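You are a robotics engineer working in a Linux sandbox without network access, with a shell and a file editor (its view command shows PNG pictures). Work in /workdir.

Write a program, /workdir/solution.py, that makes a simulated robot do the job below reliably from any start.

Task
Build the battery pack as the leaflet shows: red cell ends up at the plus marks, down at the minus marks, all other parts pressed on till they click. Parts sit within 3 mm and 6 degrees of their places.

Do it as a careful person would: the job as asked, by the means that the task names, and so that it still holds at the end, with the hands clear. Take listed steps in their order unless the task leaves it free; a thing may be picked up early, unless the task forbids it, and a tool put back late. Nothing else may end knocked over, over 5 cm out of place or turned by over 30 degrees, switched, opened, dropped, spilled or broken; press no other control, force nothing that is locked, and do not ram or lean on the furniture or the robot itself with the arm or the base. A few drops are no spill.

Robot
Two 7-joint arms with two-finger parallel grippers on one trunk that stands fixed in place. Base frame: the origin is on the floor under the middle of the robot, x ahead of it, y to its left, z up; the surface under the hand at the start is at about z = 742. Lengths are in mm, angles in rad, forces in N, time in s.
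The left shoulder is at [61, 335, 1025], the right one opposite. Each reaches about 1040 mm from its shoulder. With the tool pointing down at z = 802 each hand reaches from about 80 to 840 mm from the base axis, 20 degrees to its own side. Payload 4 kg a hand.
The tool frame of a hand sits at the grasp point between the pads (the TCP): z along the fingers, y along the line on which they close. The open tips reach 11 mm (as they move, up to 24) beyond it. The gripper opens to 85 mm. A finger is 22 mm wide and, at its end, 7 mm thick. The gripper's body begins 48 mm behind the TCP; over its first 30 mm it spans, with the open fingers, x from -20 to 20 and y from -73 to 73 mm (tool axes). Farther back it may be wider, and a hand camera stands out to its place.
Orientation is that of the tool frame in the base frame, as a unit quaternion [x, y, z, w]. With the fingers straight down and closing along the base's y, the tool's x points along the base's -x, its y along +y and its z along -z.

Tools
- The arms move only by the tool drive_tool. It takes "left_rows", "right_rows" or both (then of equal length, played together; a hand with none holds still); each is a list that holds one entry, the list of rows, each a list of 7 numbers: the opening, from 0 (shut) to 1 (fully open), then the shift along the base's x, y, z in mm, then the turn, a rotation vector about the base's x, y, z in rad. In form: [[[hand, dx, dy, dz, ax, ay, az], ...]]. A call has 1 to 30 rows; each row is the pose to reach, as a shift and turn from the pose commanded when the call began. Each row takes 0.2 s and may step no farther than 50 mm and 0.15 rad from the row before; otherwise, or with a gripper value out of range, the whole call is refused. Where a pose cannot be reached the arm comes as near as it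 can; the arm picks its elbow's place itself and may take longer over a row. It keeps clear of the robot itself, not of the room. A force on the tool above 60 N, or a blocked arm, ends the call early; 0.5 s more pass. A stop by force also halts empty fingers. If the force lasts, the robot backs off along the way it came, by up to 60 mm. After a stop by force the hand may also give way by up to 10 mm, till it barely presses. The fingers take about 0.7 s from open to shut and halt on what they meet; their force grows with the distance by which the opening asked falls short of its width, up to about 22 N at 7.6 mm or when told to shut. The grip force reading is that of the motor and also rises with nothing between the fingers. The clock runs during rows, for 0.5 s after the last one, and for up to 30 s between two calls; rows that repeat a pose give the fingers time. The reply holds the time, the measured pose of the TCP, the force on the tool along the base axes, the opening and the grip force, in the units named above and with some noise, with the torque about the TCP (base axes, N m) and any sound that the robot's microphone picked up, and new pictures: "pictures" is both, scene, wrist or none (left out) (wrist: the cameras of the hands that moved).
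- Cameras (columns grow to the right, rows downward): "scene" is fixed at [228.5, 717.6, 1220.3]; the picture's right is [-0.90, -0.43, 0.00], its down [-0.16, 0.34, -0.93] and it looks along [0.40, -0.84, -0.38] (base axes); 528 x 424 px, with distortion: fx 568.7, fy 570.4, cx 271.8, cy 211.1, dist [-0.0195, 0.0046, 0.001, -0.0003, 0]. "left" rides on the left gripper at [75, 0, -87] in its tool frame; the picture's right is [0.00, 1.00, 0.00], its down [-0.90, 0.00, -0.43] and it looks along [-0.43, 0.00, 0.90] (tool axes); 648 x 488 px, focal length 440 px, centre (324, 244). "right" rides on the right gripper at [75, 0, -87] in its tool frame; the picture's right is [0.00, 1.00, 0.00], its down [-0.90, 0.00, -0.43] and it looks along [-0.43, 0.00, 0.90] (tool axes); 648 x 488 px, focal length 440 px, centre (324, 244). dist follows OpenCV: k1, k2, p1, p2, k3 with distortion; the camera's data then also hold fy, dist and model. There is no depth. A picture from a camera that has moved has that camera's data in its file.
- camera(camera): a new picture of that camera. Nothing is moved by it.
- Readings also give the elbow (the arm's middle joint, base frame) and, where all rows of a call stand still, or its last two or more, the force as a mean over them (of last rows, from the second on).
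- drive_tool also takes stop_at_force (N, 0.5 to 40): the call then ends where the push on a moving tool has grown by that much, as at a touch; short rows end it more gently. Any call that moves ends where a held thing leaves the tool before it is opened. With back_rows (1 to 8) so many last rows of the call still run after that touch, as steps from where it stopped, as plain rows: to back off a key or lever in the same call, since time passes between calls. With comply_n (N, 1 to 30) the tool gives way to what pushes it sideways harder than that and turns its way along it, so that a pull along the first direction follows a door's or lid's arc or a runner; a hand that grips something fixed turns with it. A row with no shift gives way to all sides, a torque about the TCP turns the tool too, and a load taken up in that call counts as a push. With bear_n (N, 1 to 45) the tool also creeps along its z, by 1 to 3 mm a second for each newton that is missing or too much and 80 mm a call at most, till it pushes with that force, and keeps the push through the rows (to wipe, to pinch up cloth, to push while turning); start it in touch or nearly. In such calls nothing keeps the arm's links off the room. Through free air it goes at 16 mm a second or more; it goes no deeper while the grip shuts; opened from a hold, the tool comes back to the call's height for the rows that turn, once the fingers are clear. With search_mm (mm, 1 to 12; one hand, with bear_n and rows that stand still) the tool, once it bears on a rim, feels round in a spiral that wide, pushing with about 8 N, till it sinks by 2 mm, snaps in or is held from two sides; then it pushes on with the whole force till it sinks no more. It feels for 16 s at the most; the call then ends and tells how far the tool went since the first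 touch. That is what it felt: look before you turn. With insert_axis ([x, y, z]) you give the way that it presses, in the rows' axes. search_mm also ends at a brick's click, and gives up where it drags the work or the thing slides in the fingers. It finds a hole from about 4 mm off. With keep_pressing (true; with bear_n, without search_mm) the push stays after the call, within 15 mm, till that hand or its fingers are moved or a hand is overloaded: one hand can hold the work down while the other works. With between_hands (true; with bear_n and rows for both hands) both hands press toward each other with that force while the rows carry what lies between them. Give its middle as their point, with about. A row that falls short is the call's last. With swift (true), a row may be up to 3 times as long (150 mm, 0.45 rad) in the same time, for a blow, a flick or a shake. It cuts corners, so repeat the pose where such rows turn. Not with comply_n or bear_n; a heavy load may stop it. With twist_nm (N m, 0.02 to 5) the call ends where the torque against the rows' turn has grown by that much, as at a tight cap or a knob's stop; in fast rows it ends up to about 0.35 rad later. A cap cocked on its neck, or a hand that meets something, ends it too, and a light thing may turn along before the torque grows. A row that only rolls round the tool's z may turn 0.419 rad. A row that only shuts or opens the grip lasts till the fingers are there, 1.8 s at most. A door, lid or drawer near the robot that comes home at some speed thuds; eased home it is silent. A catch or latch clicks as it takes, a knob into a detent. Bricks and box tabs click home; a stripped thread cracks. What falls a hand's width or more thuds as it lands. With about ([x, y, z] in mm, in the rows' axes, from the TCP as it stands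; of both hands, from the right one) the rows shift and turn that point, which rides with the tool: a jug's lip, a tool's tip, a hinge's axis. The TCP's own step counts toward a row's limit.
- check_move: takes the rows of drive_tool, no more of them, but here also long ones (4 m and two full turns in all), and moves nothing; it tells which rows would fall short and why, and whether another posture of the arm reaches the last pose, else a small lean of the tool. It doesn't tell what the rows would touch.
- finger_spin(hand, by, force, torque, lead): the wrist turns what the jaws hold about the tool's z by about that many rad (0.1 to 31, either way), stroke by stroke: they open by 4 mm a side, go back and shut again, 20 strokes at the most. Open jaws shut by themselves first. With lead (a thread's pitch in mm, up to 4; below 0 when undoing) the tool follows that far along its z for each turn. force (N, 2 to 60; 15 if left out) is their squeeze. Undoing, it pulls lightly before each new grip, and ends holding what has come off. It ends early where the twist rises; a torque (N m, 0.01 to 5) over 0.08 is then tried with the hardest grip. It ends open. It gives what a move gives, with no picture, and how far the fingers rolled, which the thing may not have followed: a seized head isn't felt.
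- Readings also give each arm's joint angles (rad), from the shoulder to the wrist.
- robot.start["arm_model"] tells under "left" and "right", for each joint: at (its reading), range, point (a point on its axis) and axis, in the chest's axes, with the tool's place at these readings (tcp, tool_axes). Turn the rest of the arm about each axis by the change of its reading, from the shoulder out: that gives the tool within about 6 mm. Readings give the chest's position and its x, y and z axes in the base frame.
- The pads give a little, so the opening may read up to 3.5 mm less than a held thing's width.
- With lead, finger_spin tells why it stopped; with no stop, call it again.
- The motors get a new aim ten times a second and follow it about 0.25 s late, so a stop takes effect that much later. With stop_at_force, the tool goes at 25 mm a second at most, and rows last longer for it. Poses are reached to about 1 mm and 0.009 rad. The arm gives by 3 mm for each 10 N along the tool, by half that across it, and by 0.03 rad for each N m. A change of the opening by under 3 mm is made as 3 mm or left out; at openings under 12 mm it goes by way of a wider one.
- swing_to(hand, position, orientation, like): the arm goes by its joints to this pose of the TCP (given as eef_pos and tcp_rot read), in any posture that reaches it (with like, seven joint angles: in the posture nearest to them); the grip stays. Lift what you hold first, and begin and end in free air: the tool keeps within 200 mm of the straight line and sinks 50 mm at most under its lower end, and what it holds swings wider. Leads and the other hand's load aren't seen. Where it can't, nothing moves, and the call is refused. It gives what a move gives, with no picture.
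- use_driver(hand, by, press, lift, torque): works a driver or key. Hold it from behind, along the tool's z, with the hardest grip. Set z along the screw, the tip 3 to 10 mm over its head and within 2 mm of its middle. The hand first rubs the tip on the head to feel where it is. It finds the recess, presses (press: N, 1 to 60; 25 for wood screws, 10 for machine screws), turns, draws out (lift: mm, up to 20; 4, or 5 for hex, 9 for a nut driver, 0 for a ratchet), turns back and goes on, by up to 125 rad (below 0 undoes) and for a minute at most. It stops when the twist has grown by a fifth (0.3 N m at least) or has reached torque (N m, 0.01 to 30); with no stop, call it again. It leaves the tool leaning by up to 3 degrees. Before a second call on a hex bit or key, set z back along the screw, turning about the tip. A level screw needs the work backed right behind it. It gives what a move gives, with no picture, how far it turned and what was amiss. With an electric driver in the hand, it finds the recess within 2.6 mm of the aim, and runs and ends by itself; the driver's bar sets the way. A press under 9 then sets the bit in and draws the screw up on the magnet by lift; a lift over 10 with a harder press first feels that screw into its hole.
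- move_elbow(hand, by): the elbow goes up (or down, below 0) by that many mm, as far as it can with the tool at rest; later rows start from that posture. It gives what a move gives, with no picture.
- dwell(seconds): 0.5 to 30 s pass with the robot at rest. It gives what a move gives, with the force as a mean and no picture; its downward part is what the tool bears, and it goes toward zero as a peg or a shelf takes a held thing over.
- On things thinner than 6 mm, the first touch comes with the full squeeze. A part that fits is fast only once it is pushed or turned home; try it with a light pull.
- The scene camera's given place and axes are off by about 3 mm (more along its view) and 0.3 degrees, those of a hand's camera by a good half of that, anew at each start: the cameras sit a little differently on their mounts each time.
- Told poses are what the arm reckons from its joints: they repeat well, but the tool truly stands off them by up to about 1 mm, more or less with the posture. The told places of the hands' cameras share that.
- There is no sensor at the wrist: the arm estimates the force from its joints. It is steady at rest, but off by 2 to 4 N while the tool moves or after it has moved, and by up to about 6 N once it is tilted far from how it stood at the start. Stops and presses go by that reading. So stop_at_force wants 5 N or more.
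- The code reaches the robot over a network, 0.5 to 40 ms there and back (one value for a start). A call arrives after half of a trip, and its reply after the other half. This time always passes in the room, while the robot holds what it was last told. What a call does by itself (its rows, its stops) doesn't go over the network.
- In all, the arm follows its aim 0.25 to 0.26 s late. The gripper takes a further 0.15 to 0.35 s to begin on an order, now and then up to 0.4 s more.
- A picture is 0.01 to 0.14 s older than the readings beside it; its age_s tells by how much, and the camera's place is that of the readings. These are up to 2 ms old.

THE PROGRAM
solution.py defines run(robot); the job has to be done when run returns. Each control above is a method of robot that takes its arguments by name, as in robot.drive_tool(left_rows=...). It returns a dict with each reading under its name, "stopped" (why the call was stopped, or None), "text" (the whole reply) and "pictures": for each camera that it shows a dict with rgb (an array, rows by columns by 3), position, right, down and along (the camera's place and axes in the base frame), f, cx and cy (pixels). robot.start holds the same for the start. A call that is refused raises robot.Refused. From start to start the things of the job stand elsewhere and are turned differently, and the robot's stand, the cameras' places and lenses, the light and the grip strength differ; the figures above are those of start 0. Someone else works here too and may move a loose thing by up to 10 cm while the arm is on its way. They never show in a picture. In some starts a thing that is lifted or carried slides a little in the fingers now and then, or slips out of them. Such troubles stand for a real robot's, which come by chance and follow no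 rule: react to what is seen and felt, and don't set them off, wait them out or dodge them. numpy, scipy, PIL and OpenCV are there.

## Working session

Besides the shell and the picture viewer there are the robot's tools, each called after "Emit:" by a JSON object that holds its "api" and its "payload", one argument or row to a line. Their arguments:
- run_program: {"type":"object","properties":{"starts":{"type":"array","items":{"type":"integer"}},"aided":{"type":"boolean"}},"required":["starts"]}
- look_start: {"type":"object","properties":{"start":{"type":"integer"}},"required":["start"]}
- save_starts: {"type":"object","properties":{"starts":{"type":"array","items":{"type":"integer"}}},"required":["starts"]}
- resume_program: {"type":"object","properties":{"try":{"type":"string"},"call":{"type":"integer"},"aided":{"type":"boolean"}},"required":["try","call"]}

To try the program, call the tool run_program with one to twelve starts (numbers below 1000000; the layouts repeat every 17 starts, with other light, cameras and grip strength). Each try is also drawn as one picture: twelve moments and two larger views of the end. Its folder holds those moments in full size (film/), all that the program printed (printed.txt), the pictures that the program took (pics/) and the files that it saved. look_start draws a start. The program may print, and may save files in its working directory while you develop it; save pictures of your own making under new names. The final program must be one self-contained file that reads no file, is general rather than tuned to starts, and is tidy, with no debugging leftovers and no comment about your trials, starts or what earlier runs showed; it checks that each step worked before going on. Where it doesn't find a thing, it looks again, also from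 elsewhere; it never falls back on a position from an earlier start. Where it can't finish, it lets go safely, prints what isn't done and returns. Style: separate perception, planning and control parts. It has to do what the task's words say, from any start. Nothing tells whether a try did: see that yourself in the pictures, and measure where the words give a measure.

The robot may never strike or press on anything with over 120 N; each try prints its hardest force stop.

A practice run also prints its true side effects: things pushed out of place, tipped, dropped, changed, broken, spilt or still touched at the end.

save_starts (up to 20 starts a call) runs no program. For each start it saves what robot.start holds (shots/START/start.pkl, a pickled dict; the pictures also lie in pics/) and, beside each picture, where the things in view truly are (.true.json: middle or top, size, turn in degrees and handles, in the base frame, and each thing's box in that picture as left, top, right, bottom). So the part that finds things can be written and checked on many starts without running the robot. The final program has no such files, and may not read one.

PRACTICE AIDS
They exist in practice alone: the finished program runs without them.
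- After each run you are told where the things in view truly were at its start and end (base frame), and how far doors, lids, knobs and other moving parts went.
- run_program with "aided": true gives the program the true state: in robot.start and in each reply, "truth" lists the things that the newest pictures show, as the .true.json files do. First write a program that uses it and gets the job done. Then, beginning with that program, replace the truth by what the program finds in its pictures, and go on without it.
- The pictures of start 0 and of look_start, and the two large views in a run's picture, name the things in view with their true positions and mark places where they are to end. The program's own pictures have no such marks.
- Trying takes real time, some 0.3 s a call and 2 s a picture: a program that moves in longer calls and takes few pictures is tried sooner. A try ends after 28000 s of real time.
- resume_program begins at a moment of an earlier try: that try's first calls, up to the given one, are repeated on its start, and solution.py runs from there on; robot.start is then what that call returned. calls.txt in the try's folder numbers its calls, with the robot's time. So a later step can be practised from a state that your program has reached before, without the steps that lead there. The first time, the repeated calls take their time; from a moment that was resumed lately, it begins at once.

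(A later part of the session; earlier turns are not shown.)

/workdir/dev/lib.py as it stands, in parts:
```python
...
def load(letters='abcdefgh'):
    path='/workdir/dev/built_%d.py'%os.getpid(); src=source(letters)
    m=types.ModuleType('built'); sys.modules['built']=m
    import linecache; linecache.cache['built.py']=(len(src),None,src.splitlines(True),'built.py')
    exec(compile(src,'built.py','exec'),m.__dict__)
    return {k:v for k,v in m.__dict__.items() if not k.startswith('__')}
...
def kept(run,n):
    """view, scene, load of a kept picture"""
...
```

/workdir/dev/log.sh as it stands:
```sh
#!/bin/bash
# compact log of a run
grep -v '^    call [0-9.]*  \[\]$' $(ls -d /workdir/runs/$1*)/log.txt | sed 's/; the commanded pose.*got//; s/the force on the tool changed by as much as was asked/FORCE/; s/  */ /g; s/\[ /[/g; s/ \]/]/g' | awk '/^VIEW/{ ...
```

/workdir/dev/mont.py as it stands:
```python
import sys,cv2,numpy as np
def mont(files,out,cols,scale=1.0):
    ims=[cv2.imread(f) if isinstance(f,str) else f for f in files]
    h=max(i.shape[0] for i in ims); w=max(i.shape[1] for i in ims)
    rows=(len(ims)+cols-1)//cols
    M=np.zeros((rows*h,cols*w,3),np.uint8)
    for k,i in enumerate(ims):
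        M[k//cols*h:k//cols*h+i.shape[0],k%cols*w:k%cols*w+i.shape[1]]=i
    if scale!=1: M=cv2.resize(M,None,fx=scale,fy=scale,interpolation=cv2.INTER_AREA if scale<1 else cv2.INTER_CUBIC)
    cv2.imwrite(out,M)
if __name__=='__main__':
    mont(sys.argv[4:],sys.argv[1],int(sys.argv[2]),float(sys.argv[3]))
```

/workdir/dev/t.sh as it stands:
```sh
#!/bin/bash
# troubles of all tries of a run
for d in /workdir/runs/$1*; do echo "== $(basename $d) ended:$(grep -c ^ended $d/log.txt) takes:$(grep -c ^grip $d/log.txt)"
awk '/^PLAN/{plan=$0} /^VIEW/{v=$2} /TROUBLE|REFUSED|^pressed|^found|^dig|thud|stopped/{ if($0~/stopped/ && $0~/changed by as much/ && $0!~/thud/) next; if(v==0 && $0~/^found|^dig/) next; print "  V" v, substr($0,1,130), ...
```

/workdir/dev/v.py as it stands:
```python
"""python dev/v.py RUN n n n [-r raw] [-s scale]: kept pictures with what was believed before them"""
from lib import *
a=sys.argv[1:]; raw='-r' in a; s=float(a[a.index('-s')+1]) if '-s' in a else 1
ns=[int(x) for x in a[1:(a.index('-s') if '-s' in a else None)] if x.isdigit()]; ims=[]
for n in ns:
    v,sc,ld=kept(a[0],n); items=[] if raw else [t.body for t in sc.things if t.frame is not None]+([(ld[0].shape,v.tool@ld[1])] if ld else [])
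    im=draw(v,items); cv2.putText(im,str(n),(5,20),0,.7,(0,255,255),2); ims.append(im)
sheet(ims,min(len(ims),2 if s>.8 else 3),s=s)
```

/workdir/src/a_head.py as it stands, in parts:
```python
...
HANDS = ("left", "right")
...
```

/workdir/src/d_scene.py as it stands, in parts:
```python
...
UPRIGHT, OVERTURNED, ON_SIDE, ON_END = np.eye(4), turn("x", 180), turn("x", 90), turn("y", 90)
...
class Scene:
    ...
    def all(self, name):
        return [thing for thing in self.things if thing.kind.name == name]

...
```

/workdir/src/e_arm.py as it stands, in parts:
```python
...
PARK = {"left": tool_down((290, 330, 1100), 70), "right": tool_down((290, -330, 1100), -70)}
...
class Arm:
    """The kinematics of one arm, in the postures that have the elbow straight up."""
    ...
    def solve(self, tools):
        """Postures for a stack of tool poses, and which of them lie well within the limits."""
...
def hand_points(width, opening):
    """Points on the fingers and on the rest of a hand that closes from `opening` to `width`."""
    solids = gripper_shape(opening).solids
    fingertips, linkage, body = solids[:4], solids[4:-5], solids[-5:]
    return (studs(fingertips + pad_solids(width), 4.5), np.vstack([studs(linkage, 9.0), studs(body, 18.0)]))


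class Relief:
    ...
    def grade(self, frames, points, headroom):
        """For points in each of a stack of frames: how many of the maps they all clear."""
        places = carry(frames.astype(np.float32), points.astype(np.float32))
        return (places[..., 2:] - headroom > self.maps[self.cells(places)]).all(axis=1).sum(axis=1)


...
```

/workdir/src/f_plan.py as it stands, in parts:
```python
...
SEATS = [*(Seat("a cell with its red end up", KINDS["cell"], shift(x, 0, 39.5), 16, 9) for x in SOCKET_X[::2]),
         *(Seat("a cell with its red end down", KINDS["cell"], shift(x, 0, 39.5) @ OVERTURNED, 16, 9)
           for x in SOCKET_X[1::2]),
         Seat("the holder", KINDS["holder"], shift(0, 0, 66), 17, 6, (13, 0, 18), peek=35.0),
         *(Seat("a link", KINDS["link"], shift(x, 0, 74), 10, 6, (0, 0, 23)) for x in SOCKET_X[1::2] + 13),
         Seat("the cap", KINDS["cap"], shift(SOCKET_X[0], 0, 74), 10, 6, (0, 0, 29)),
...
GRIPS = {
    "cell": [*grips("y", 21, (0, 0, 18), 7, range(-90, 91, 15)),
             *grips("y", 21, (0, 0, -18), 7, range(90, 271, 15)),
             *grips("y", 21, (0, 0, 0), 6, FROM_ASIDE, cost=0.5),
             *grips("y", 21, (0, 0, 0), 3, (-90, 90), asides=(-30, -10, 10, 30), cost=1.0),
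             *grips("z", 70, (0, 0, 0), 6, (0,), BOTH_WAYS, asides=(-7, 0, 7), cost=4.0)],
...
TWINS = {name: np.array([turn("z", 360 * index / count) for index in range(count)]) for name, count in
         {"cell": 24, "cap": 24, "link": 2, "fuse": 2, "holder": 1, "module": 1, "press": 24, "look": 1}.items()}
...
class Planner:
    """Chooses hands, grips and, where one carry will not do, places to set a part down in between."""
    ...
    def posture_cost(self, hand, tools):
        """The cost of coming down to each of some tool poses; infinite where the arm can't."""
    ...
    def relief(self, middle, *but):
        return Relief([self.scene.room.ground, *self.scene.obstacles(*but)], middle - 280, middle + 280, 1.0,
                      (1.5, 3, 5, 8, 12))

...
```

Emit:
{"api": "run_program", "payload": {
  "starts": [12,13,14,15,16],
  "aided": true
}}

```text
start 12: the program ran to its end; ended at 735 s after 355 calls; force stops 0; side effects: none; picture: runs/032_start12/film.png
truly, at the start (base frame, mm): battery pack base middle [583.0, -56.0, 783.0], turned -95.0 degrees; teal battery cell middle [499.0, 89.0, 777.0], turned -45.0 degrees; teal battery cell middle [477.0, 191.0, 752.0], turned 91.0 degrees; teal battery cell middle [626.0, 172.0, 781.0], turned -88.0 degrees; teal battery cell middle [654.0, 109.0, 753.0], turned -10.0 degrees; teal battery cell middle [565.0, 217.0, 781.0], turned -88.0 degrees; teal battery cell middle [604.0, 219.0, 781.0], turned -88.0 degrees; teal battery cell middle [667.0, 236.0, 781.0], turned -3.0 degrees; upper cell holder middle [687.0, -33.0, 751.0], turned -86.0 degrees; blue cell link middle [484.0, 17.0, 753.0], turned 48.0 degrees; blue cell link middle [380.0, -32.0, 751.0], turned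 -113.0 degrees; blue cell link middle [559.0, -365.0, 753.0], turned 129.0 degrees; red terminal cap middle [500.0, -299.0, 756.0], turned -136.0 degrees; green protection module middle [721.0, -294.0, 752.0], turned 5.0 degrees; orange blade fuse middle [368.0, -123.0, 745.0], turned -174.0 degrees; fuse stand middle [688.0, -267.0, 750.0], turned -6.0 degrees
truly, at the end (base frame, mm): battery pack base middle [583.0, -56.0, 783.0], turned -95.0 degrees; teal battery cell middle [583.0, -55.0, 782.0], turned -145.0 degrees; upper cell holder middle [583.0, -55.0, 818.0], turned -95.0 degrees; blue cell link middle [582.0, -68.0, 829.0], turned 85.0 degrees; blue cell link middle [587.0, -16.0, 829.0], turned -95.0 degrees; blue cell link middle [577.0, -120.0, 829.0], turned 85.0 degrees; red terminal cap middle [590.0, 23.0, 832.0], turned 167.0 degrees; green protection module middle [569.0, -212.0, 763.0], turned -95.0 degrees; orange blade fuse middle [596.0, 95.0, 766.0], turned 86.0 degrees; white spacer bar middle [533.0, 336.0, 754.0], turned -93.0 degrees; white spacer bar middle [533.0, 382.0, 754.0], turned -91.0 degrees; white spacer bar middle [533.0, 428.0, 754.0], turned -89.0 degrees; white spacer bar middle [533.0, 474.0, 754.0], turned -87.0 degrees
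The battery pack is built.

start 13: the program ran to its end; ended at 1271 s after 558 calls; force stops 0; side effects: none; picture: runs/032_start13/film.png
truly, at the start (base frame, mm): battery pack base middle [492.0, -171.0, 783.0], turned -130.0 degrees; teal battery cell middle [611.0, 70.0, 777.0], turned 97.0 degrees; teal battery cell middle [677.0, -23.0, 777.0], turned -7.0 degrees; teal battery cell middle [693.0, 167.0, 781.0], turned -90.0 degrees; teal battery cell middle [805.0, 151.0, 777.0], turned 118.0 degrees; teal battery cell middle [633.0, 215.0, 781.0], turned -90.0 degrees; teal battery cell middle [673.0, 215.0, 781.0], turned -90.0 degrees; teal battery cell middle [815.0, 227.0, 777.0], turned 53.0 degrees; upper cell holder middle [803.0, -2.0, 751.0], turned 82.0 degrees; blue cell link middle [445.0, -360.0, 751.0], turned -175.0 degrees; blue cell link middle [928.0, -328.0, 753.0], turned 68.0 degrees; blue cell link middle [722.0, -62.0, 753.0], turned -74.0 degrees; red terminal cap middle [771.0, -391.0, 756.0], turned 167.0 degrees; green protection module middle [695.0, -408.0, 752.0], turned 24.0 degrees; orange blade fuse middle [750.0, -322.0, 747.0], turned 35.0 degrees; cell rack middle [673.0, 191.0, 752.0], turned 0.0 degrees
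truly, at the end (base frame, mm): battery pack base middle [492.0, -171.0, 783.0], turned -130.0 degrees; teal battery cell middle [543.0, -111.0, 782.0], turned -7.0 degrees; teal battery cell middle [476.0, -190.0, 781.0], turned -131.0 degrees; teal battery cell middle [526.0, -131.0, 781.0], turned -100.0 degrees; teal battery cell middle [442.0, -230.0, 781.0], turned 61.0 degrees; teal battery cell middle [492.0, -171.0, 781.0], turned -69.0 degrees; teal battery cell middle [459.0, -211.0, 781.0], turned -129.0 degrees; teal battery cell middle [509.0, -150.0, 781.0], turned -52.0 degrees; upper cell holder middle [492.0, -171.0, 817.0], turned -130.0 degrees; blue cell link middle [518.0, -141.0, 828.0], turned -130.0 degrees; blue cell link middle [484.0, -181.0, 828.0], turned 50.0 degrees; blue cell link middle [450.0, -220.0, 827.0], turned -130.0 degrees; red terminal cap middle [543.0, -111.0, 831.0], turned 97.0 degrees; green protection module middle [391.0, -291.0, 761.0], turned -130.0 degrees; orange blade fuse middle [589.0, -56.0, 766.0], turned 50.0 degrees
The battery pack is built.

start 14: the program ran to its end; ended at 573 s after 286 calls; force stops 0; side effects: none; picture: runs/032_start14/film.png
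truly, at the start (base frame, mm): battery pack base middle [643.0, -172.0, 783.0], turned 88.0 degrees; teal battery cell middle [562.0, 52.0, 777.0], turned 67.0 degrees; teal battery cell middle [591.0, 136.0, 781.0], turned -88.0 degrees; teal battery cell middle [631.0, 137.0, 781.0], turned -88.0 degrees; teal battery cell middle [774.0, 14.0, 777.0], turned -53.0 degrees; teal battery cell middle [569.0, 183.0, 781.0], turned -88.0 degrees; teal battery cell middle [609.0, 184.0, 781.0], turned -88.0 degrees; teal battery cell middle [638.0, 85.0, 777.0], turned 115.0 degrees; upper cell holder middle [720.0, -88.0, 751.0], turned -92.0 degrees; blue cell link middle [748.0, -438.0, 753.0], turned -42.0 degrees; blue cell link middle [731.0, -367.0, 753.0], turned -3.0 degrees; blue cell link middle [463.0, -280.0, 751.0], turned 20.0 degrees; red terminal cap middle [687.0, -423.0, 756.0], turned 23.0 degrees; green protection module middle [451.0, -81.0, 750.0], turned 41.0 degrees; orange blade fuse middle [563.0, -199.0, 747.0], turned -153.0 degrees; cell rack middle [610.0, 160.0, 752.0], turned 2.0 degrees
truly, at the end (base frame, mm): battery pack base middle [644.0, -172.0, 783.0], turned 88.0 degrees; teal battery cell middle [641.0, -251.0, 782.0], turned -3.0 degrees; teal battery cell middle [645.0, -147.0, 782.0], turned -159.0 degrees; teal battery cell middle [642.0, -226.0, 782.0], turned -62.0 degrees; teal battery cell middle [646.0, -96.0, 782.0], turned -24.0 degrees; teal battery cell middle [644.0, -173.0, 782.0], turned 178.0 degrees; teal battery cell middle [645.0, -121.0, 782.0], turned -48.0 degrees; teal battery cell middle [643.0, -199.0, 782.0], turned 100.0 degrees; upper cell holder middle [644.0, -173.0, 818.0], turned 88.0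 degrees; blue cell link middle [646.0, -108.0, 829.0], turned -92.0 degrees; blue cell link middle [644.0, -160.0, 829.0], turned 88.0 degrees; blue cell link middle [642.0, -212.0, 829.0], turned 88.0 degrees; red terminal cap middle [641.0, -251.0, 832.0], turned 111.0 degrees; green protection module middle [649.0, -15.0, 763.0], turned 88.0 degrees; orange blade fuse middle [527.0, -201.0, 747.0], turned -177.0 degrees
Stopped: the fuse could not be fitted: no hand can get at its place. Not fitted: the fuse.

start 15: the program ran to its end; ended at 1263 s after 569 calls; force stops 0; side effects: none; picture: runs/032_start15/film.png
truly, at the start (base frame, mm): battery pack base middle [546.0, -205.0, 783.0], turned -87.0 degrees; teal battery cell middle [326.0, -40.0, 775.0], turned -104.0 degrees; teal battery cell middle [603.0, 50.0, 781.0], turned -91.0 degrees; teal battery cell middle [643.0, 50.0, 781.0], turned -91.0 degrees; teal battery cell middle [682.0, 49.0, 781.0], turned -91.0 degrees; teal battery cell middle [583.0, 98.0, 781.0], turned -91.0 degrees; teal battery cell middle [623.0, 98.0, 781.0], turned -91.0 degrees; teal battery cell middle [635.0, 207.0, 777.0], turned -78.0 degrees; upper cell holder middle [432.0, -115.0, 750.0], turned 72.0 degrees; blue cell link middle [519.0, -543.0, 753.0], turned -44.0 degrees; blue cell link middle [545.0, -454.0, 753.0], turned 146.0 degrees; blue cell link middle [409.0, -468.0, 751.0], turned 57.0 degrees; red terminal cap middle [658.0, -486.0, 756.0], turned -118.0 degrees; green protection module middle [668.0, -135.0, 752.0], turned 82.0 degrees; orange blade fuse middle [789.0, -358.0, 747.0], turned -123.0 degrees; fuse stand middle [673.0, -327.0, 750.0], turned 0.0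 degrees
truly, at the end (base frame, mm): battery pack base middle [547.0, -204.0, 783.0], turned -87.0 degrees; teal battery cell middle [543.0, -126.0, 782.0], turned 170.0 degrees; teal battery cell middle [546.0, -178.0, 782.0], turned -140.0 degrees; teal battery cell middle [550.0, -255.0, 782.0], turned -28.0 degrees; teal battery cell middle [551.0, -281.0, 782.0], turned 179.0 degrees; teal battery cell middle [544.0, -151.0, 782.0], turned -141.0 degrees; teal battery cell middle [547.0, -203.0, 782.0], turned -59.0 degrees; teal battery cell middle [548.0, -229.0, 782.0], turned -88.0 degrees; upper cell holder middle [497.0, -215.0, 751.0], turned -87.0 degrees; blue cell link middle [545.0, -164.0, 828.0], turned -87.0 degrees; blue cell link middle [551.0, -265.0, 828.0], turned 94.0 degrees; red terminal cap middle [543.0, -126.0, 831.0], turned -159.0 degrees; green protection module middle [555.0, -361.0, 763.0], turned -87.0 degrees; orange blade fuse middle [539.0, -53.0, 766.0], turned -88.0 degrees; white spacer bar middle [533.0, 236.0, 754.0], turned -93.0 degrees
The battery pack is built.

start 16: the program ran to its end; ended at 1020 s after 444 calls; force stops 0; side effects: none; picture: runs/032_start16/film.png
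truly, at the start (base frame, mm): battery pack base middle [667.0, -72.0, 783.0], turned -92.0 degrees; teal battery cell middle [592.0, 83.0, 777.0], turned 134.0 degrees; teal battery cell middle [618.0, 102.0, 752.0], turned 167.0 degrees; teal battery cell middle [693.0, 167.0, 781.0], turned -90.0 degrees; teal battery cell middle [736.0, 67.0, 777.0], turned -10.0 degrees; teal battery cell middle [633.0, 215.0, 781.0], turned -90.0 degrees; teal battery cell middle [673.0, 215.0, 781.0], turned -90.0 degrees; teal battery cell middle [757.0, 283.0, 753.0], turned -4.0 degrees; upper cell holder middle [790.0, 125.0, 751.0], turned -88.0 degrees; blue cell link middle [467.0, -307.0, 751.0], turned -161.0 degrees; blue cell link middle [563.0, -39.0, 753.0], turned -110.0 degrees; blue cell link middle [749.0, -125.0, 753.0], turned 64.0 degrees; red terminal cap middle [622.0, -294.0, 756.0], turned 169.0 degrees; green protection module middle [435.0, -150.0, 750.0], turned 179.0 degrees; orange blade fuse middle [704.0, -364.0, 747.0], turned 132.0 degrees; white spacer bar middle [633.0, 336.0, 754.0], turned -93.0 degrees
truly, at the end (base frame, mm): battery pack base middle [667.0, -72.0, 783.0], turned -92.0 degrees; teal battery cell middle [670.0, 7.0, 782.0], turned 106.0 degrees; teal battery cell middle [666.0, -97.0, 782.0], turned 122.0 degrees; teal battery cell middle [669.0, -19.0, 782.0], turned -84.0 degrees; teal battery cell middle [668.0, -45.0, 782.0], turned 139.0 degrees; teal battery cell middle [666.0, -123.0, 782.0], turned 110.0 degrees; teal battery cell middle [667.0, -70.0, 782.0], turned -82.0 degrees; teal battery cell middle [665.0, -149.0, 782.0], turned -126.0 degrees; upper cell holder middle [667.0, -71.0, 818.0], turned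 -92.0 degrees; blue cell link middle [667.0, -84.0, 829.0], turned -92.0 degrees; blue cell link middle [669.0, -32.0, 829.0], turned -92.0 degrees; blue cell link middle [665.0, -136.0, 829.0], turned 88.0 degrees; red terminal cap middle [670.0, 7.0, 832.0], turned 130.0 degrees; green protection module middle [662.0, -229.0, 764.0], turned -92.0 degrees; orange blade fuse middle [672.0, 79.0, 766.0], turned 88.0 degrees
The battery pack is built.
```

```bash
cd /workdir && dev/log.sh 032_start15 | sed -n '/PLAN the holder/,/PLAN the cap/p' | head -90 | cut -c1-170
```

```text
PLAN the holder [433. -115. 749.] right seats 4.6 6
V45 track holder [-0.5 -0.3 0.4] [0.2 -0.1 -0.2] found 0.93 len 1980
grip 30.9 servo [-0. -0.1 0.3] [-0.5 -0.9 1.3]
TROUBLE (made) drop at [508. -198. 922.]
TROUBLE the holder slipped out of the hand
V46 V47 track base [0.3 0.8 0.2] [0.3 -0. 0.1] found 0.86 len 7675
track module [0.2 -0.2 -0.] [-0. 0. 0.2] found 0.68 len 424
found holder [463. -187. 751.] up [0. -0. 1.]
PLAN the holder [463. -187. 751.] right seats 4.5 6
V48 track holder [0.5 0.2 -0.] [0.2 -0.2 -0.] found 0.97 len 1965
grip 31.3 servo [-0.2 0.7 0.2] [0.9 -0.2 0.1]
V49 in hand holder [0.1 0.1 0.5] [0. 0.2 0.] found 0.77 len 2295
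track base [0.3 -1.2 -1.2] [-0.1 0. -0.] found 0.91 len 1335
V50 in hand holder [0.3 0.3 0.3] [0. 0.4 0.1] found 0.84 len 2225
track base [0.2 0.4 -0.] [0.1 -0.1 0.] found 0.74 len 1625
lag [0.1 -0.1] now [0.1 0.2 21.2]
 call 524.6 stopped in row 22 (right hand): FORCE []
ended [-0.5 0.3 0.7] [-0.9 -0.4 -0.4] clicks 0
 call 528.4 stopped in row 15 (right hand): FORCE []
pushed [-0.3 0.2 -0.] [-0.8 0.2 1.5] clicks 0
V51 track base [-0.4 -0.5 1.3] [-0. 0.1 -0.1] found 0.96 len 1425
 call 542.0 stopped in row 24 (right hand): FORCE []
 call 546.4 stopped in row 19 (right hand): FORCE []
pressed [0.5 0.2 0.] [0.3 -0.8 -0.1] clicks 0
V52 track base [0.1 0.3 0.] [-0. -0. 0.] found 0.95 len 1685
confirm holder [-0.6 -0.3 0.] [0.5 0. 0.] found 0.91 len 1815
PLAN a link [410. -469. 751.] right seats 0.0 11
V53 track link [0.5 -0.2 0.1] [0. 0. -0.] found 0.98 len 498
grip 22.8 servo [-0.1 0.1 -0.1] [0. -0.8 0.]
TROUBLE (made) drop at [542. -242. 926.]
TROUBLE the link slipped out of the hand
V54 V55 track base [0. 0.5 -0.3] [-0. -0.2 0.] found 0.75 len 7940
track stand [-1.1 1.5 -0.] [0. -0. -0.2] found 0.89 len 559
track module [0.5 0.3 -0.] [0. -0. -0.1] found 0.74 len 888
dig link 13 [548. -243. 822.] 1.09
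found link [551. -243. 833.] up [0.01 0.27 0.96]
PLAN a link [551. -243. 833.] right seats 1.3 11
V56 track link [0.4 -0.9 -0.3] [-2.2 -0.7 0.5] found 0.97 len 501
grip 22.8 servo [-0.1 0.3 0.4] [1. -0.9 -0.6]
TROUBLE (made) drop at [550. -182. 943.]
TROUBLE the link slipped out of the hand
V57 V58 track base [-0.5 -0.3 0.7] [0.2 -0.2 -0.] found 0.52 len 7875
track stand [-0.4 -0.9 0.] [-0. 0. 0.1] found 0.97 len 419
track module [-0.5 -0.3 0.] [-0. 0. -0.1] found 0.68 len 834
found link [435. -213. 751.] up [0. 0. -1.]
PLAN a link [546. -456. 753.] right seats 0.5 11
V59 track link [0.2 0.5 0.] [-0. -0. -0.] found 0.98 len 508
grip 22.8 servo [-0.3 -0.3 -0.3] [-0.4 -1.5 0.3]
V60 in hand link [0.1 0.5 -1.3] [0. 1. 0.1] found 0.95 len 703
track base [0.6 -0.2 -1.1] [-0.1 0.3 -0.] found 0.42 len 2075
V61 in hand link [0.4 0.6 -1.5] [0. 1.6 0.1] found 0.93 len 685
track base [0.1 0.1 0.3] [-0. 0.2 0.] found 0.33 len 2275
TROUBLE the base is not where it was
V62 V63 track stand [-1.1 0. -0.1] [0. -0. -0.4] found 0.88 len 478
track module [0.3 -0.1 -0.] [-0. 0. -0.2] found 0.69 len 866
track link [-0.4 0.9 0.] [-0. -0. -0.7] found 0.48 len 566
dig base 1 [548. -204. 744.] 0.56
found base [548. -205. 786.] up [-0. 0. 1.]
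V64 in hand link [0.4 0.2 -1.2] [0. 1.1 0.1] found 0.85 len 750
 call 653.8 stopped in row 11 (right hand): FORCE []
set down [0.3 0.5 1.5] [0.6 -2. 1.]
PLAN a link [416. 28. 752.] right seats 0.5 11
V65 track link [-0.9 -0.8 0.] [0. -0. -0.] found 0.96 len 508
grip 22.8 servo [0.4 -0.4 0.1] [0.2 -1.2 1.]
V66 in hand link [0.8 0.4 -1.2] [0. 1.3 -0.] found 0.95 len 699
track base [-0. -0.8 -0.9] [-0.1 0.1 0.3] found 0.44 len 2140
V67 in hand link [0.9 0.3 -1.5] [0. 1.7 0.] found 0.95 len 690
track base [0.1 0.2 0.5] [0.1 0.1 0.1] found 0.33 len 2270
TROUBLE the base is not where it was
V68 V69 track stand [1. 0.3 0.] [0. 0. 0.3] found 0.91 len 482
track module [0.4 0.4 0.1] [0. -0. 0.3] found 0.71 len 862
track link [1.4 -0.6 -0.] [0. -0. 0.7] found 0.50 len 578
dig base 1 [548. -204. 744.] 0.55
found base [548. -205. 786.] up [-0. 0. 1.]
V70 in hand link [0.8 0.5 -1.4] [0. 1.2 0.1] found 0.86 len 740
 call 696.1 stopped in row 9 (right hand): FORCE []
set down [0.6 0.3 1.8] [0.7 -1.4 0.4]
PLAN a link [417. 28. 752.] right seats 0.5 11
V71 track link [-0.7 0.1 0.] [0. -0. -0.] found 0.96 len 508
grip 22.8 servo [0. 0.4 0.1] [-0.7 0.2 -0.5]
V72 in hand link [0.6 0.3 -1.2] [0. 1. 0.1] found 0.96 len 702
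track base [-0.8 -0.7 -0.9] [-0.1 0.1 -0.] found 0.44 len 2145
V73 in hand link [0.8 0.4 -1.6] [0. 1.7 0.1] found 0.93 len 687
track base [0.4 0. 0.3] [0. 0.1 0.1] found 0.36 len 2315
lag [0.1 0.3] now [0.6 0.3 14.1]
 call 722.5 stopped in row 17 (right hand): FORCE []
ended [1.3 0.5 2.3] [0. 0.3 0.5] clicks 0
 call 726.5 stopped in row 16 (right hand): FORCE []
pushed [1. 0.9 1.5] [-0.5 -0.2 -0.1] clicks 0
V74 track base [-0.9 -0.4 -0.1] [-0. -0.2 -0.1] found 0.49 len 2290
```

```bash
cd /workdir && dev/t.sh 032 | grep -v "dig\|slipped\|call" | cut -c1-150
```

```text
== 032_start12 ended:18 takes:19
 V17 TROUBLE a cell with its red end up would not go in <a cell with its red end up [392. -248. 751.] right seats 15.6 9
 V19 TROUBLE the cell is not where it was <a cell with its red end up [320. 192. 775.] right seats 1.7 7
 V24 TROUBLE (made) drop at [433. 116. 870.] <a cell with its red end up [654. 110. 753.] left table 28.3 13
 V26 found cell [320. 232. 751.] up [-0. 1. -0.] 
 V27 TROUBLE (made) drop at [576. -120. 926.] <a cell with its red end up [320. 232. 751.] left seats 15.5 9
 V29 found cell [575. -132. 783.] up [0. -0.01 1. ] 
 V58 TROUBLE (made) drop at [594. -4. 937.] <the cap [501. -298. 756.] right seats 4.1 11
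 V60 found cap [743. -4. 757.] up [0. -0. 1.] 
== 032_start13 ended:13 takes:30
 V3 found cell [608. 74. 777.] up [-0. -0. 1.] 
 V4 TROUBLE (made) drop at [542. -110. 924.] <a cell with its red end up [608. 74. 777.] left seats 1.5 6
 V6 found cell [543. -109. 782.] up [0.01 -0.01 1. ] 
 V7 TROUBLE (made) drop at [571. -112. 911.] <a cell with its red end up [677. -22. 777.] right seats 1.1 6
 V9 found cell [590. -153. 755.] up [-0.02 1. 0.05] 
 V10 TROUBLE (made) drop at [636. -248. 860.] <a cell with its red end up [590. -153. 755.] right table 27.7 13
 V12 found cell [640. -250. 753.] up [0. 1. -0.] 
 V15 found cell [805. 198. 777.] up [0. 0. 1.] 
 V20 TROUBLE (made) drop at [571. -128. 904.] <a cell with its red end up [805. 152. 777.] left seats 2.5 7
 V22 found cell [604. -160. 753.] up [-0. 1. -0.] 
 V23 TROUBLE (made) drop at [492. -204. 886.] <a cell with its red end up [639. -249. 753.] right seats 16.1 9
 V25 found cell [524. -238. 751.] up [0.09 1. -0. ] 
 V30 TROUBLE (made) drop at [608. -231. 844.] <a cell with its red end up [605. -160. 753.] right table 24.9 2
 V32 found cell [589. -233. 777.] up [0. 0. 1.] 
 V33 TROUBLE (made) drop at [450. -228. 905.] <a cell with its red end up [589. -233. 777.] right seats 1.4 6
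 V35 found cell [477. -190. 778.] up [-0. -0.01 1. ] 
 V35 TROUBLE no hand can get at the cell <a cell with its red end up [477. -190. 778.] left seats inf 0
 V37 found cell [511. -150. 781.] up [0.01 0. 1. ] 
 V40 found cell [511. -150. 780.] up [0.01 -0. 1. ] 
 V45 found cell [509. -150. 757.] up [-0.01 -0. -1. ] 
 V45 TROUBLE no hand can get at the cell <a cell with its red end up [509. -150. 757.] left seats inf 0
 V47 found cell [476. -188. 778.] up [-0.05 0.03 1. ] 
 V47 TROUBLE no hand can get at the cell <a cell with its red end up [476. -188. 778.] left seats inf 0
 V49 found cell [478. -190. 778.] up [0.01 0. 1. ] 
 V49 TROUBLE no hand can get at the cell <a cell with its red end up [478. -190. 778.] left seats inf 0
 V60 found cell [388. 244. 751.] up [0. 1. 0.] 
 V63 found cell [388. 244. 751.] up [0. 1. -0.] 
 V82 REFUSED [0.122 1.283 0.002 0.344 -0.51 1.4 -1.768] [0.58 0.9 0. 0.72 0.15 1.96 0.3 ] 
 V82 REFUSED [0.122 1.283 0.002 0.344 -0.51 1.4 -1.768] [0.35 1.09 0. 0.53 -0.18 1.68 -0.73] 
 V86 TROUBLE (made) drop at [519. -162. 933.] <a link [446. -359. 751.] right seats 0.1 11
 V88 found link [518. -163. 837.] up [-0. -0.01 1. ] 
 V93 TROUBLE (made) drop at [562. -153. 921.] <a link [722. -60. 753.] left seats 3.6 12
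 V95 found link [587. -167. 753.] up [-0. 1. 0.] 
 V116 TROUBLE (made) drop at [591. 36. 857.] <the fuse [751. -321. 747.] right table 31.8 23
 V119 found fuse [623. 36. 747.] up [0. 1. 0.03] 
 V121 TROUBLE the fuse has slid too far in the fingers <the fuse [623. 36. 747.] right seats 17.2 1
== 032_start14 ended:13 takes:17
 V29 TROUBLE (made) drop at [634. -158. 919.] <the holder [720. -88. 751.] right seats 11.2 6
 V31 found holder [597. -186. 753.] up [0. -0.07 1. ] 
 V34 TROUBLE (made) drop at [577. -103. 906.] <the holder [440. 60. 749.] right seats 4.0 6
 V36 found holder [577. -101. 751.] up [-0. -0. 1.] 
 V37 TROUBLE the fingers missed the holder <the holder [577. -101. 751.] right seats 13.1 91
 V39 found holder [538. -41. 751.] up [-0. -0. 1.] 
 V63 TROUBLE no hand can get at its place <the module [451. -81. 750.] right seats 0.4 71
== 032_start15 ended:14 takes:31
 V9 TROUBLE (made) drop at [587. -176. 910.] <a cell with its red end up [683. 49. 781.] right seats 1.8 5
 V11 found cell [635. -176. 753.] up [0. 1. 0.] 
 V16 TROUBLE (made) drop at [379. 69. 865.] <a cell with its red end up [635. -176. 753.] right table 28.0 13
 V18 found cell [410. 91. 751.] up [-0. 1. -0.] 
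 V27 TROUBLE (made) drop at [570. -180. 910.] <a cell with its red end down [643. 49. 781.] right seats 2.8 19
 V29 found cell [616. -178. 753.] up [0. 1. -0.] 
 V38 TROUBLE (made) drop at [544. -228. 907.] <a cell with its red end down [364. 60. 775.] right seats 1.4 19
 V39 TROUBLE the cell has slid too far in the fingers <a cell with its red end down [364. 60. 775.] right seats 1.4 19
 V45 TROUBLE (made) drop at [508. -198. 922.] <the holder [433. -115. 749.] right seats 4.6 6
 V47 found holder [463. -187. 751.] up [0. -0. 1.] 
 V51 pressed [0.5 0.2 0. ] [0.3 -0.8 -0.1] clicks 0 
 V53 TROUBLE (made) drop at [542. -242. 926.] <a link [410. -469. 751.] right seats 0.0 11
 V55 found link [551. -243. 833.] up [0.01 0.27 0.96] 
 V56 TROUBLE (made) drop at [550. -182. 943.] <a link [551. -243. 833.] right seats 1.3 11
 V58 found link [435. -213. 751.] up [0. 0. -1.] 
 V61 TROUBLE the base is not where it was <a link [546. -456. 753.] right seats 0.5 11
 V63 found base [548. -205. 786.] up [-0. 0. 1.] 
 V67 TROUBLE the base is not where it was <a link [416. 28. 752.] right seats 0.5 11
 V69 found base [548. -205. 786.] up [-0. 0. 1.] 
 V74 pressed [1. 0.7 0.1] [-0.7 -1.6 0.6] clicks 0 
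 V79 pressed [0.4 0.7 0.3] [-0.1 -1.6 0. ] clicks 0 
 V81 TROUBLE (made) drop at [395. -85. 858.] <a link [436. -213. 751.] right table 63.1 23
 V83 found link [390. -68. 751.] up [-0. 0. -1.] 
 V84 REFUSED [1.358 0.738 0.014 1.824 1.077 0.92 0.763] [0.31 0.94 0. 1.31 -0.55 1.5 2.53] 
 V86 TROUBLE (made) drop at [400. -60. 880.] <a link [416. 36. 751.] left table 24.6 38
 V88 found link [390. -73. 752.] up [0. -0. 1.] 
 V92 pressed [1.4 0.4 -0.3] [-1.1 -1.7 1.6] clicks 0 
 V97 pressed [2. 0.9 0.1] [-0.2 -1.7 0.8] clicks 0 
 V103 REFUSED [-0.145 1.049 0.044 0.503 -0.297 1.463 -1.953] [0.89 0.65 0. 1.61 0.32 0.85 1.21] 
 V103 TROUBLE (made) drop at [441. 22. 860.] <the fuse [790. -360. 747.] right table 42.3 34
 V105 found fuse [365. -4. 745.] up [0. 1. 0.03] 
 V106 REFUSED [1.356 0.654 0.019 1.986 1.025 0.902 -2.491] [0.86 0.57 -0. 2.18 1.92 0.57 0.53] 
 V108 TROUBLE the base is not where it was <the fuse [365. -4. 745.] right seats 19.2 1
 V108 TROUBLE (made) drop at [573. -245. 905.] <the fuse [365. -4. 745.] right seats 19.2 1
 V110 found base [548. -205. 795.] up [-0. -0. 1.] 
 V110 found fuse [674. -255. 747.] up [0. 1. 0.03] 
== 032_start16 ended:15 takes:25
 V5 TROUBLE (made) drop at [671. -36. 909.] <a cell with its red end up [736. 68. 777.] left seats 1.8 5
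 V7 found cell [675. -33. 800.] up [0. 0. 1.] 
 V8 TROUBLE (made) drop at [666. -46. 912.] <a cell with its red end up [675. -33. 800.] right seats 1.7 5
 V10 found cell [657. -74. 777.] up [0.09 1. -0.01] 
 V31 TROUBLE (made) drop at [682. -5. 911.] <a cell with its red end down [632. 215. 781.] left seats 7.5 20
 V33 found cell [744. -7. 753.] up [-0. 1. -0.] 
 V38 TROUBLE (made) drop at [538. -182. 873.] <a cell with its red end down [744. -7. 753.] right table 37.7 11
 V40 found cell [513. -175. 751.] up [-0. 1. -0.] 
 V41 TROUBLE (made) drop at [470. -45. 875.] <a cell with its red end down [513. -175. 751.] right table 23.8 16
 V43 found cell [506. -7. 751.] up [-0. 1. -0.] 
 V68 TROUBLE (made) drop at [669. 19. 959.] <the cap [622. -294. 757.] left seats 8.3 13
 V70 found cap [668. 7. 834.] up [-0. -0.02 1. ] 
 V71 pressed [-0.8 0.5 0.5] [-0.9 0. 2.2] clicks 5 
 V72 TROUBLE (made) drop at [655. -223. 874.] <the module [435. -150. 750.] right seats 0.5 70
 V74 found module [655. -224. 769.] up [0.01 0.04 1. ] 
 V86 pressed [-1. 0.2 -0.9] [1.9 -0.7 3. ] clicks 7 
```

```bash
cd /workdir && cat > dev/tr.py <<'E'
"""python dev/tr.py RUN word n..: truth in kept views"""
import sys,pickle,glob
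a=sys.argv[1:]
for n in map(int,a[2:]):
    D=pickle.load(open(glob.glob(f'/workdir/runs/{a[0]}*')[0]+f'/view{n:03d}.pkl','rb'))
    print(n,[{k:v for k,v in t.items() if k not in('size','foot_top_z')} for t in D['truth'] or [] if a[1] in t['name']])
E
python dev/tr.py 032_start15 holder 45 47 48 50 52 55 58; python dev/tr.py 032_start14 holder 29 31 34 36 39 41;  python dev/v.py 032_start15 45 48 52 56 -r
```

```text
45 [{'name': 'upper cell holder', 'centre': [432.0, -115.0, 750.0], 'yaw': 72.0, 'tilt': 2}]
47 [{'name': 'upper cell holder', 'centre': [462.0, -187.0, 751.0], 'yaw': -101.0, 'tilt': 180}]
48 [{'name': 'upper cell holder', 'centre': [462.0, -187.0, 751.0], 'yaw': -101.0, 'tilt': 180}]
50 [{'name': 'upper cell holder', 'centre': [512.0, -206.0, 843.0], 'yaw': -87.0, 'tilt': 179}]
52 [{'name': 'upper cell holder', 'centre': [546.0, -204.0, 818.0], 'yaw': -87.0, 'tilt': 180}]
55 [{'name': 'upper cell holder', 'centre': [546.0, -204.0, 818.0], 'yaw': -87.0, 'tilt': 180}]
58 [{'name': 'upper cell holder', 'centre': [497.0, -215.0, 751.0], 'yaw': -87.0, 'tilt': 0}]
29 [{'name': 'upper cell holder', 'centre': [720.0, -88.0, 751.0], 'yaw': -92.0, 'tilt': 0}]
31 [{'name': 'upper cell holder', 'centre': [598.0, -185.0, 754.0], 'yaw': 88.0, 'tilt': 11}]
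34 [{'name': 'upper cell holder', 'centre': [439.0, 60.0, 749.0], 'yaw': 120.0, 'tilt': 0}]
36 [{'name': 'upper cell holder', 'centre': [577.0, -101.0, 751.0], 'yaw': 97.0, 'tilt': 0}]
39 [{'name': 'upper cell holder', 'centre': [538.0, -41.0, 751.0], 'yaw': 97.0, 'tilt': 0}]
41 [{'name': 'upper cell holder', 'centre': [609.0, -173.0, 909.0], 'yaw': 88.0, 'tilt': 0}]
```

View /workdir/dev/m1.png

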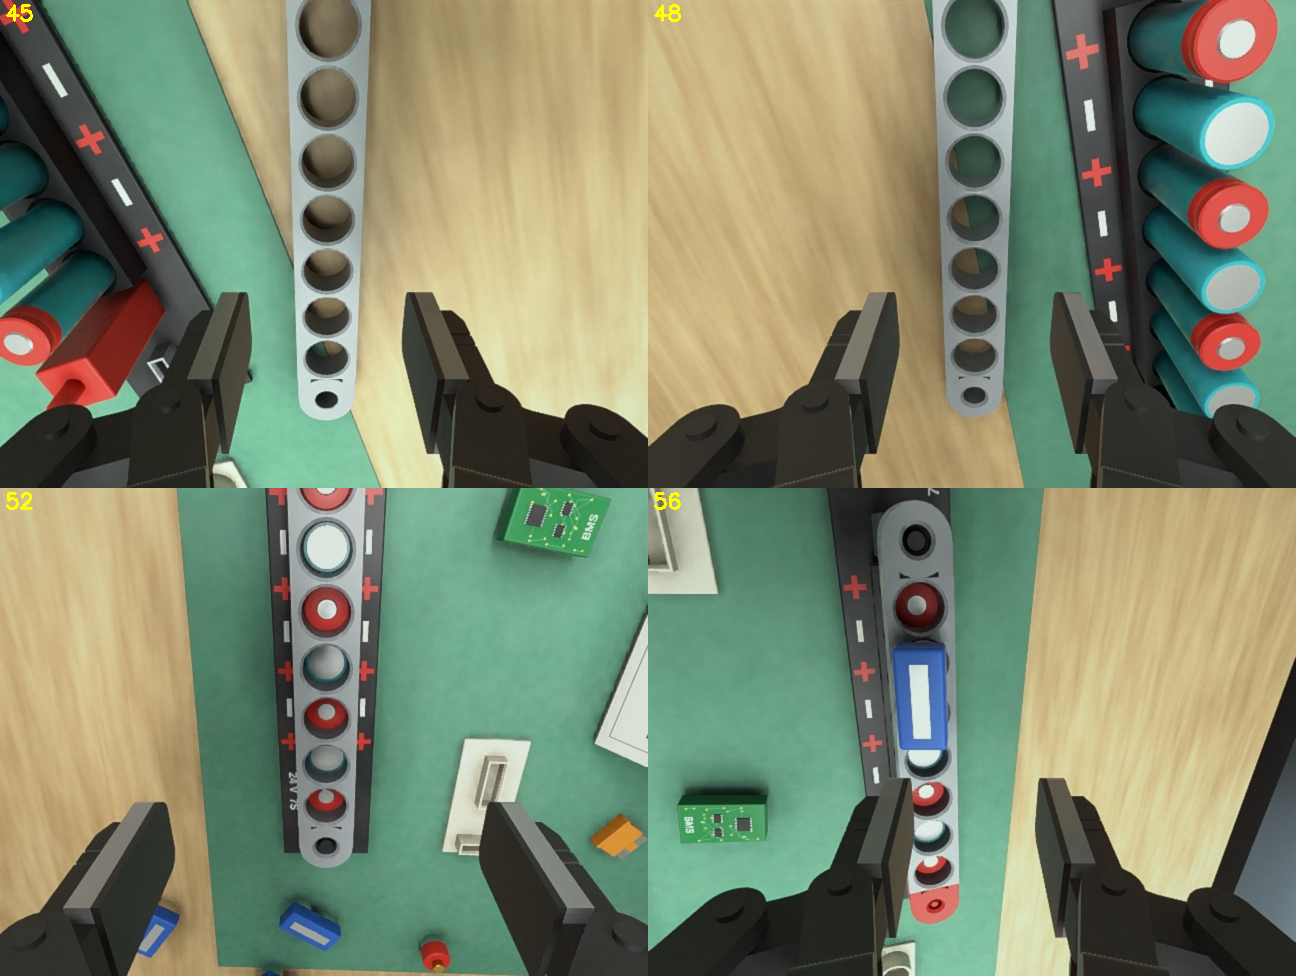

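```bash
cd /workdir
cat > dev/pl3.py <<'E'
from lib import *
v,sc,ld=kept('032_start14',63)
arms={h:Arm(sc.start,h) for h in HANDS}
pl=Planner(arms,sc,lambda h:arms[h].solve(PARK[h][None])[0][0])
for t in sc.things: print(t.kind.name,t.frame is not None and t.middle)
print(sc.room.low,sc.room.high,sc.room.fixtures[2][1][:3,3])
seat=SEATS[-1]; th=sc.all('fuse')[0]; fr=sc.base.frame@seat.frame; rel=pl.relief(fr[:3,3],th)
for i,g in enumerate(GRIPS['fuse'][:30]):
  for tw in TWINS['fuse']:
    T=fr@tw@g.tool; T[:2,3]-=seat.dodge*T[:2,2]
    p=np.degrees(np.arccos(-T[2,2]))
    if p<62:
        f,b=hand_points(g.width,g.width+6)
        print(i,'pitch %.0f'%p,'z',T[:2,2],'cam up %.1f'%T[2,0],[(h,pl.posture_cost(h,T[None]),arms[h].solve(T[None])[0][0]) for h in ('right',)],pl.posture_cost('left',T[None]),rel.grade(T[None],f,1.5),rel.grade(T[None],b,4.))
E
python dev/pl3.py | cut -c1-220; grep -h -A2 "ended" runs/0{22,30,32}_*/log.txt >/dev/null; for d in runs/0{22,30,32}_*; do sed -n '/PLAN the holder/,/PLAN a link/p' $d/log.txt | grep -E "^(ended|pushed)" | awk '{printf "%s ", $0} END{print ""}' | sed 's/\[ */[/g; s/  */ /g' | cut -c1-150; done
```

```text
base [ 643.88 -171.42  794.8 ]
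rack [610.69 161.68 751.74]
stand [ 724.3  -277.11  749.9 ]
fuse [ 526.94 -201.08  746.52]
module [649.31 -15.34 763.11]
[ 250. -543.] [1050.  266.] [ 913.34 -200.19  742.  ]
0 pitch 60 z [-0.87  0.03] cam up -0.9 [('right', array([inf]), array([-0.  ,  1.68, -0.  ,  0.  , -0.04,  2.51, -0.05]))] [inf] [4] [0]
0 pitch 60 z [ 0.87 -0.03] cam up -0.9 [('right', array([inf]), array([ 0.06,  1.07, -0.  ,  2.39,  3.06,  1.37, -0.03]))] [inf] [4] [0]
1 pitch 45 z [-0.71  0.02] cam up -0.7 [('right', array([inf]), array([-0.  ,  1.6 , -0.  ,  0.  , -0.03,  2.33, -0.04]))] [inf] [3] [3]
1 pitch 45 z [ 0.71 -0.02] cam up -0.7 [('right', array([inf]), array([ 0.04,  0.81, -0.  ,  2.27,  3.06,  0.73,  0.  ]))] [inf] [3] [5]
2 pitch 30 z [-0.5   0.02] cam up -0.5 [('right', array([inf]), array([-0.  ,  1.54, -0.  ,  0.  , -0.02,  2.13, -0.04]))] [inf] [0] [3]
2 pitch 30 z [ 0.5  -0.01] cam up -0.5 [('right', array([inf]), array([ 0.03,  0.72, -0.  ,  2.02,  2.91,  0.13,  0.18]))] [inf] [0] [3]
3 pitch 30 z [ 0.5  -0.01] cam up 0.5 [('right', array([inf]), array([ 0.03,  0.72, -0.  ,  2.02,  2.91,  0.13, -2.97]))] [inf] [0] [3]
3 pitch 30 z [-0.5   0.02] cam up 0.5 [('right', array([inf]), array([-0.  ,  1.54, -0.  ,  0.  , -0.02,  2.13,  3.1 ]))] [inf] [0] [3]
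4 pitch 45 z [ 0.71 -0.02] cam up 0.7 [('right', array([inf]), array([ 0.04,  0.81, -0.  ,  2.27,  3.06,  0.73, -3.14]))] [inf] [3] [5]
4 pitch 45 z [-0.71  0.02] cam up 0.7 [('right', array([inf]), array([-0.  ,  1.6 , -0.  ,  0.  , -0.03,  2.33,  3.1 ]))] [inf] [3] [5]
5 pitch 60 z [ 0.87 -0.03] cam up 0.9 [('right', array([inf]), array([ 0.06,  1.07, -0.  ,  2.39,  3.06,  1.37,  3.11]))] [inf] [4] [5]
5 pitch 60 z [-0.87  0.03] cam up 0.9 [('right', array([inf]), array([-0.  ,  1.68, -0.  ,  0.  , -0.04,  2.51,  3.1 ]))] [inf] [4] [0]
13 pitch 60 z [-0.87  0.03] cam up -0.9 [('right', array([inf]), array([-0.  ,  1.67, -0.  ,  0.  , -0.04,  2.52, -0.05]))] [inf] [4] [0]
13 pitch 60 z [ 0.87 -0.03] cam up -0.9 [('right', array([inf]), array([ 0.06,  1.05, -0.  ,  2.4 ,  3.06,  1.35, -0.03]))] [inf] [4] [0]
14 pitch 45 z [-0.71  0.02] cam up -0.7 [('right', array([inf]), array([-0.  ,  1.59, -0.  ,  0.  , -0.03,  2.33, -0.04]))] [inf] [3] [4]
14 pitch 45 z [ 0.71 -0.02] cam up -0.7 [('right', array([inf]), array([ 0.04,  0.79, -0.  ,  2.27,  3.06,  0.71,  0.01]))] [inf] [3] [5]
15 pitch 30 z [-0.5   0.02] cam up -0.5 [('right', array([inf]), array([-0.  ,  1.53, -0.  ,  0.  , -0.02,  2.14, -0.04]))] [inf] [0] [3]
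15 pitch 30 z [ 0.5  -0.01] cam up -0.5 [('right', array([inf]), array([ 0.03,  0.7 , -0.  ,  2.02,  2.87,  0.11,  0.22]))] [inf] [0] [3]
16 pitch 15 z [-0.26  0.01] cam up -0.3 [('right', array([0.29]), array([ 0.  ,  1.12, -0.  ,  0.83, -0.01,  1.45, -0.03]))] [inf] [0] [0]
16 pitch 15 z [ 0.26 -0.01] cam up -0.3 [('right', array([inf]), array([ 0.02,  0.75, -0.  ,  1.7 ,  0.03,  0.43,  3.07]))] [inf] [0] [0]
17 pitch 0 z [0. 0.] cam up 0.0 [('right', array([0.29]), array([ 0.01,  0.89, -0.  ,  1.33, -0.  ,  0.92, -0.04]))] [inf] [0] [0]
17 pitch 0 z [0. 0.] cam up -0.0 [('right', array([inf]), array([ 0.01,  0.89, -0.  ,  1.33, -0.  ,  0.92,  3.1 ]))] [inf] [0] [0]
18 pitch 15 z [ 0.26 -0.01] cam up 0.3 [('right', array([0.3]), array([ 0.02,  0.75, -0.  ,  1.7 ,  0.03,  0.43, -0.07]))] [inf] [0] [0]
18 pitch 15 z [-0.26  0.01] cam up 0.3 [('right', array([inf]), array([ 0.  ,  1.12, -0.  ,  0.83, -0.01,  1.45,  3.11]))] [inf] [0] [0]
19 pitch 30 z [ 0.5  -0.01] cam up 0.5 [('right', array([inf]), array([ 0.03,  0.7 , -0.  ,  2.02,  2.87,  0.11, -2.93]))] [inf] [0] [3]
19 pitch 30 z [-0.5   0.02] cam up 0.5 [('right', array([inf]), array([-0.  ,  1.53, -0.  ,  0.  , -0.02,  2.14,  3.1 ]))] [inf] [0] [3]
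20 pitch 45 z [ 0.71 -0.02] cam up 0.7 [('right', array([inf]), array([ 0.04,  0.79, -0.  ,  2.27,  3.06,  0.71, -3.14]))] [inf] [3] [5]
20 pitch 45 z [-0.71  0.02] cam up 0.7 [('right', array([inf]), array([-0.  ,  1.59, -0.  ,  0.  , -0.03,  2.33,  3.1 ]))] [inf] [3] [5]
21 pitch 60 z [ 0.87 -0.03] cam up 0.9 [('right', array([inf]), array([ 0.06,  1.05, -0.  ,  2.4 ,  3.06,  1.35,  3.11]))] [inf] [4] [5]
21 pitch 60 z [-0.87  0.03] cam up 0.9 [('right', array([inf]), array([-0.  ,  1.67, -0.  ,  0.  , -0.04,  2.52,  3.1 ]))] [inf] [4] [0]
ended [0.5 -1.1 1.6] [-1. 0.1 1.6] clicks 0 pushed [0.2 -1. 0.5] [1.1 1.5 1.8] clicks 1 
ended [0.3 1.3 3.4] [-2. 7. 3.3] clicks 0 pushed [0.4 1.1 1.9] [1.4 5.9 2.6] clicks 1 
ended [0.2 -0.1 0.9] [0.1 1.8 0.3] clicks 0 pushed [0.1 -0.5 -0.2] [-0.6 0.8 0.4] clicks 1 
ended [-0.5 -0.5 0.2] [0.4 -1. 2. ] clicks 1 
ended [0.3 0.5 2.5] [-1. 0.3 0.7] clicks 0 pushed [-0.3 0.6 1.1] [-0.5 0.5 1.2] clicks 1 
ended [-0.2 0.7 1.9] [-0.5 0.6 1.9] clicks 0 pushed [-0.2 1. 0.4] [-2.5 1.3 2.7] clicks 1 
ended [0.1 -0.3 1.2] [-1.6 2.9 -1.6] clicks 0 pushed [0.1 -0.4 -0.2] [-1.8 1.9 -0.8] clicks 1 
ended [0.1 0.2 1.8] [-0.1 -0.3 2.6] clicks 0 pushed [0.1 0.3 -0.7] [-0.5 1.4 1.5] clicks 1 
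ended [0.8 -0.2 2.8] [-0.8 2.5 1.9] clicks 0 pushed [0.3 -0.2 -1.8] [1.2 3.6 1. ] clicks 1 

ended [0.3 -0.5 1.5] [-2. -0.8 2. ] clicks 0 pushed [-0.2 -0.8 -0. ] [-0.8 -2.2 3.6] clicks 1 
ended [-0.3 -0.2 2.7] [-0.3 -0.5 -0.2] clicks 0 pushed [-0.7 -0.4 1.7] [-1.3 -1.9 1.3] clicks 1 
ended [0.3 0.4 1.3] [-1.4 -1.6 3.1] clicks 0 pushed [0. 0.1 -0.4] [-0.1 -0.4 3.7] clicks 1 
ended [0.3 0.1 1.3] [-2.4 -2. 1.2] clicks 0 pushed [-0. 0.2 -0.5] [-1.2 -2.3 0.9] clicks 1 
ended [0. 1.3 2.3] [-1.3 1.5 1.5] clicks 0 pushed [-0.4 1.5 0.5] [-1. 2.9 2.4] clicks 1 
ended [-0.5 0.3 0.7] [-0.9 -0.4 -0.4] clicks 0 pushed [-0.3 0.2 -0. ] [-0.8 0.2 1.5] clicks 0 
ended [0.2 0.8 1.3] [0.8 0.3 3.7] clicks 0 pushed [-0. 0.8 -0.1] [1.8 1.9 5.4] clicks 1 
```

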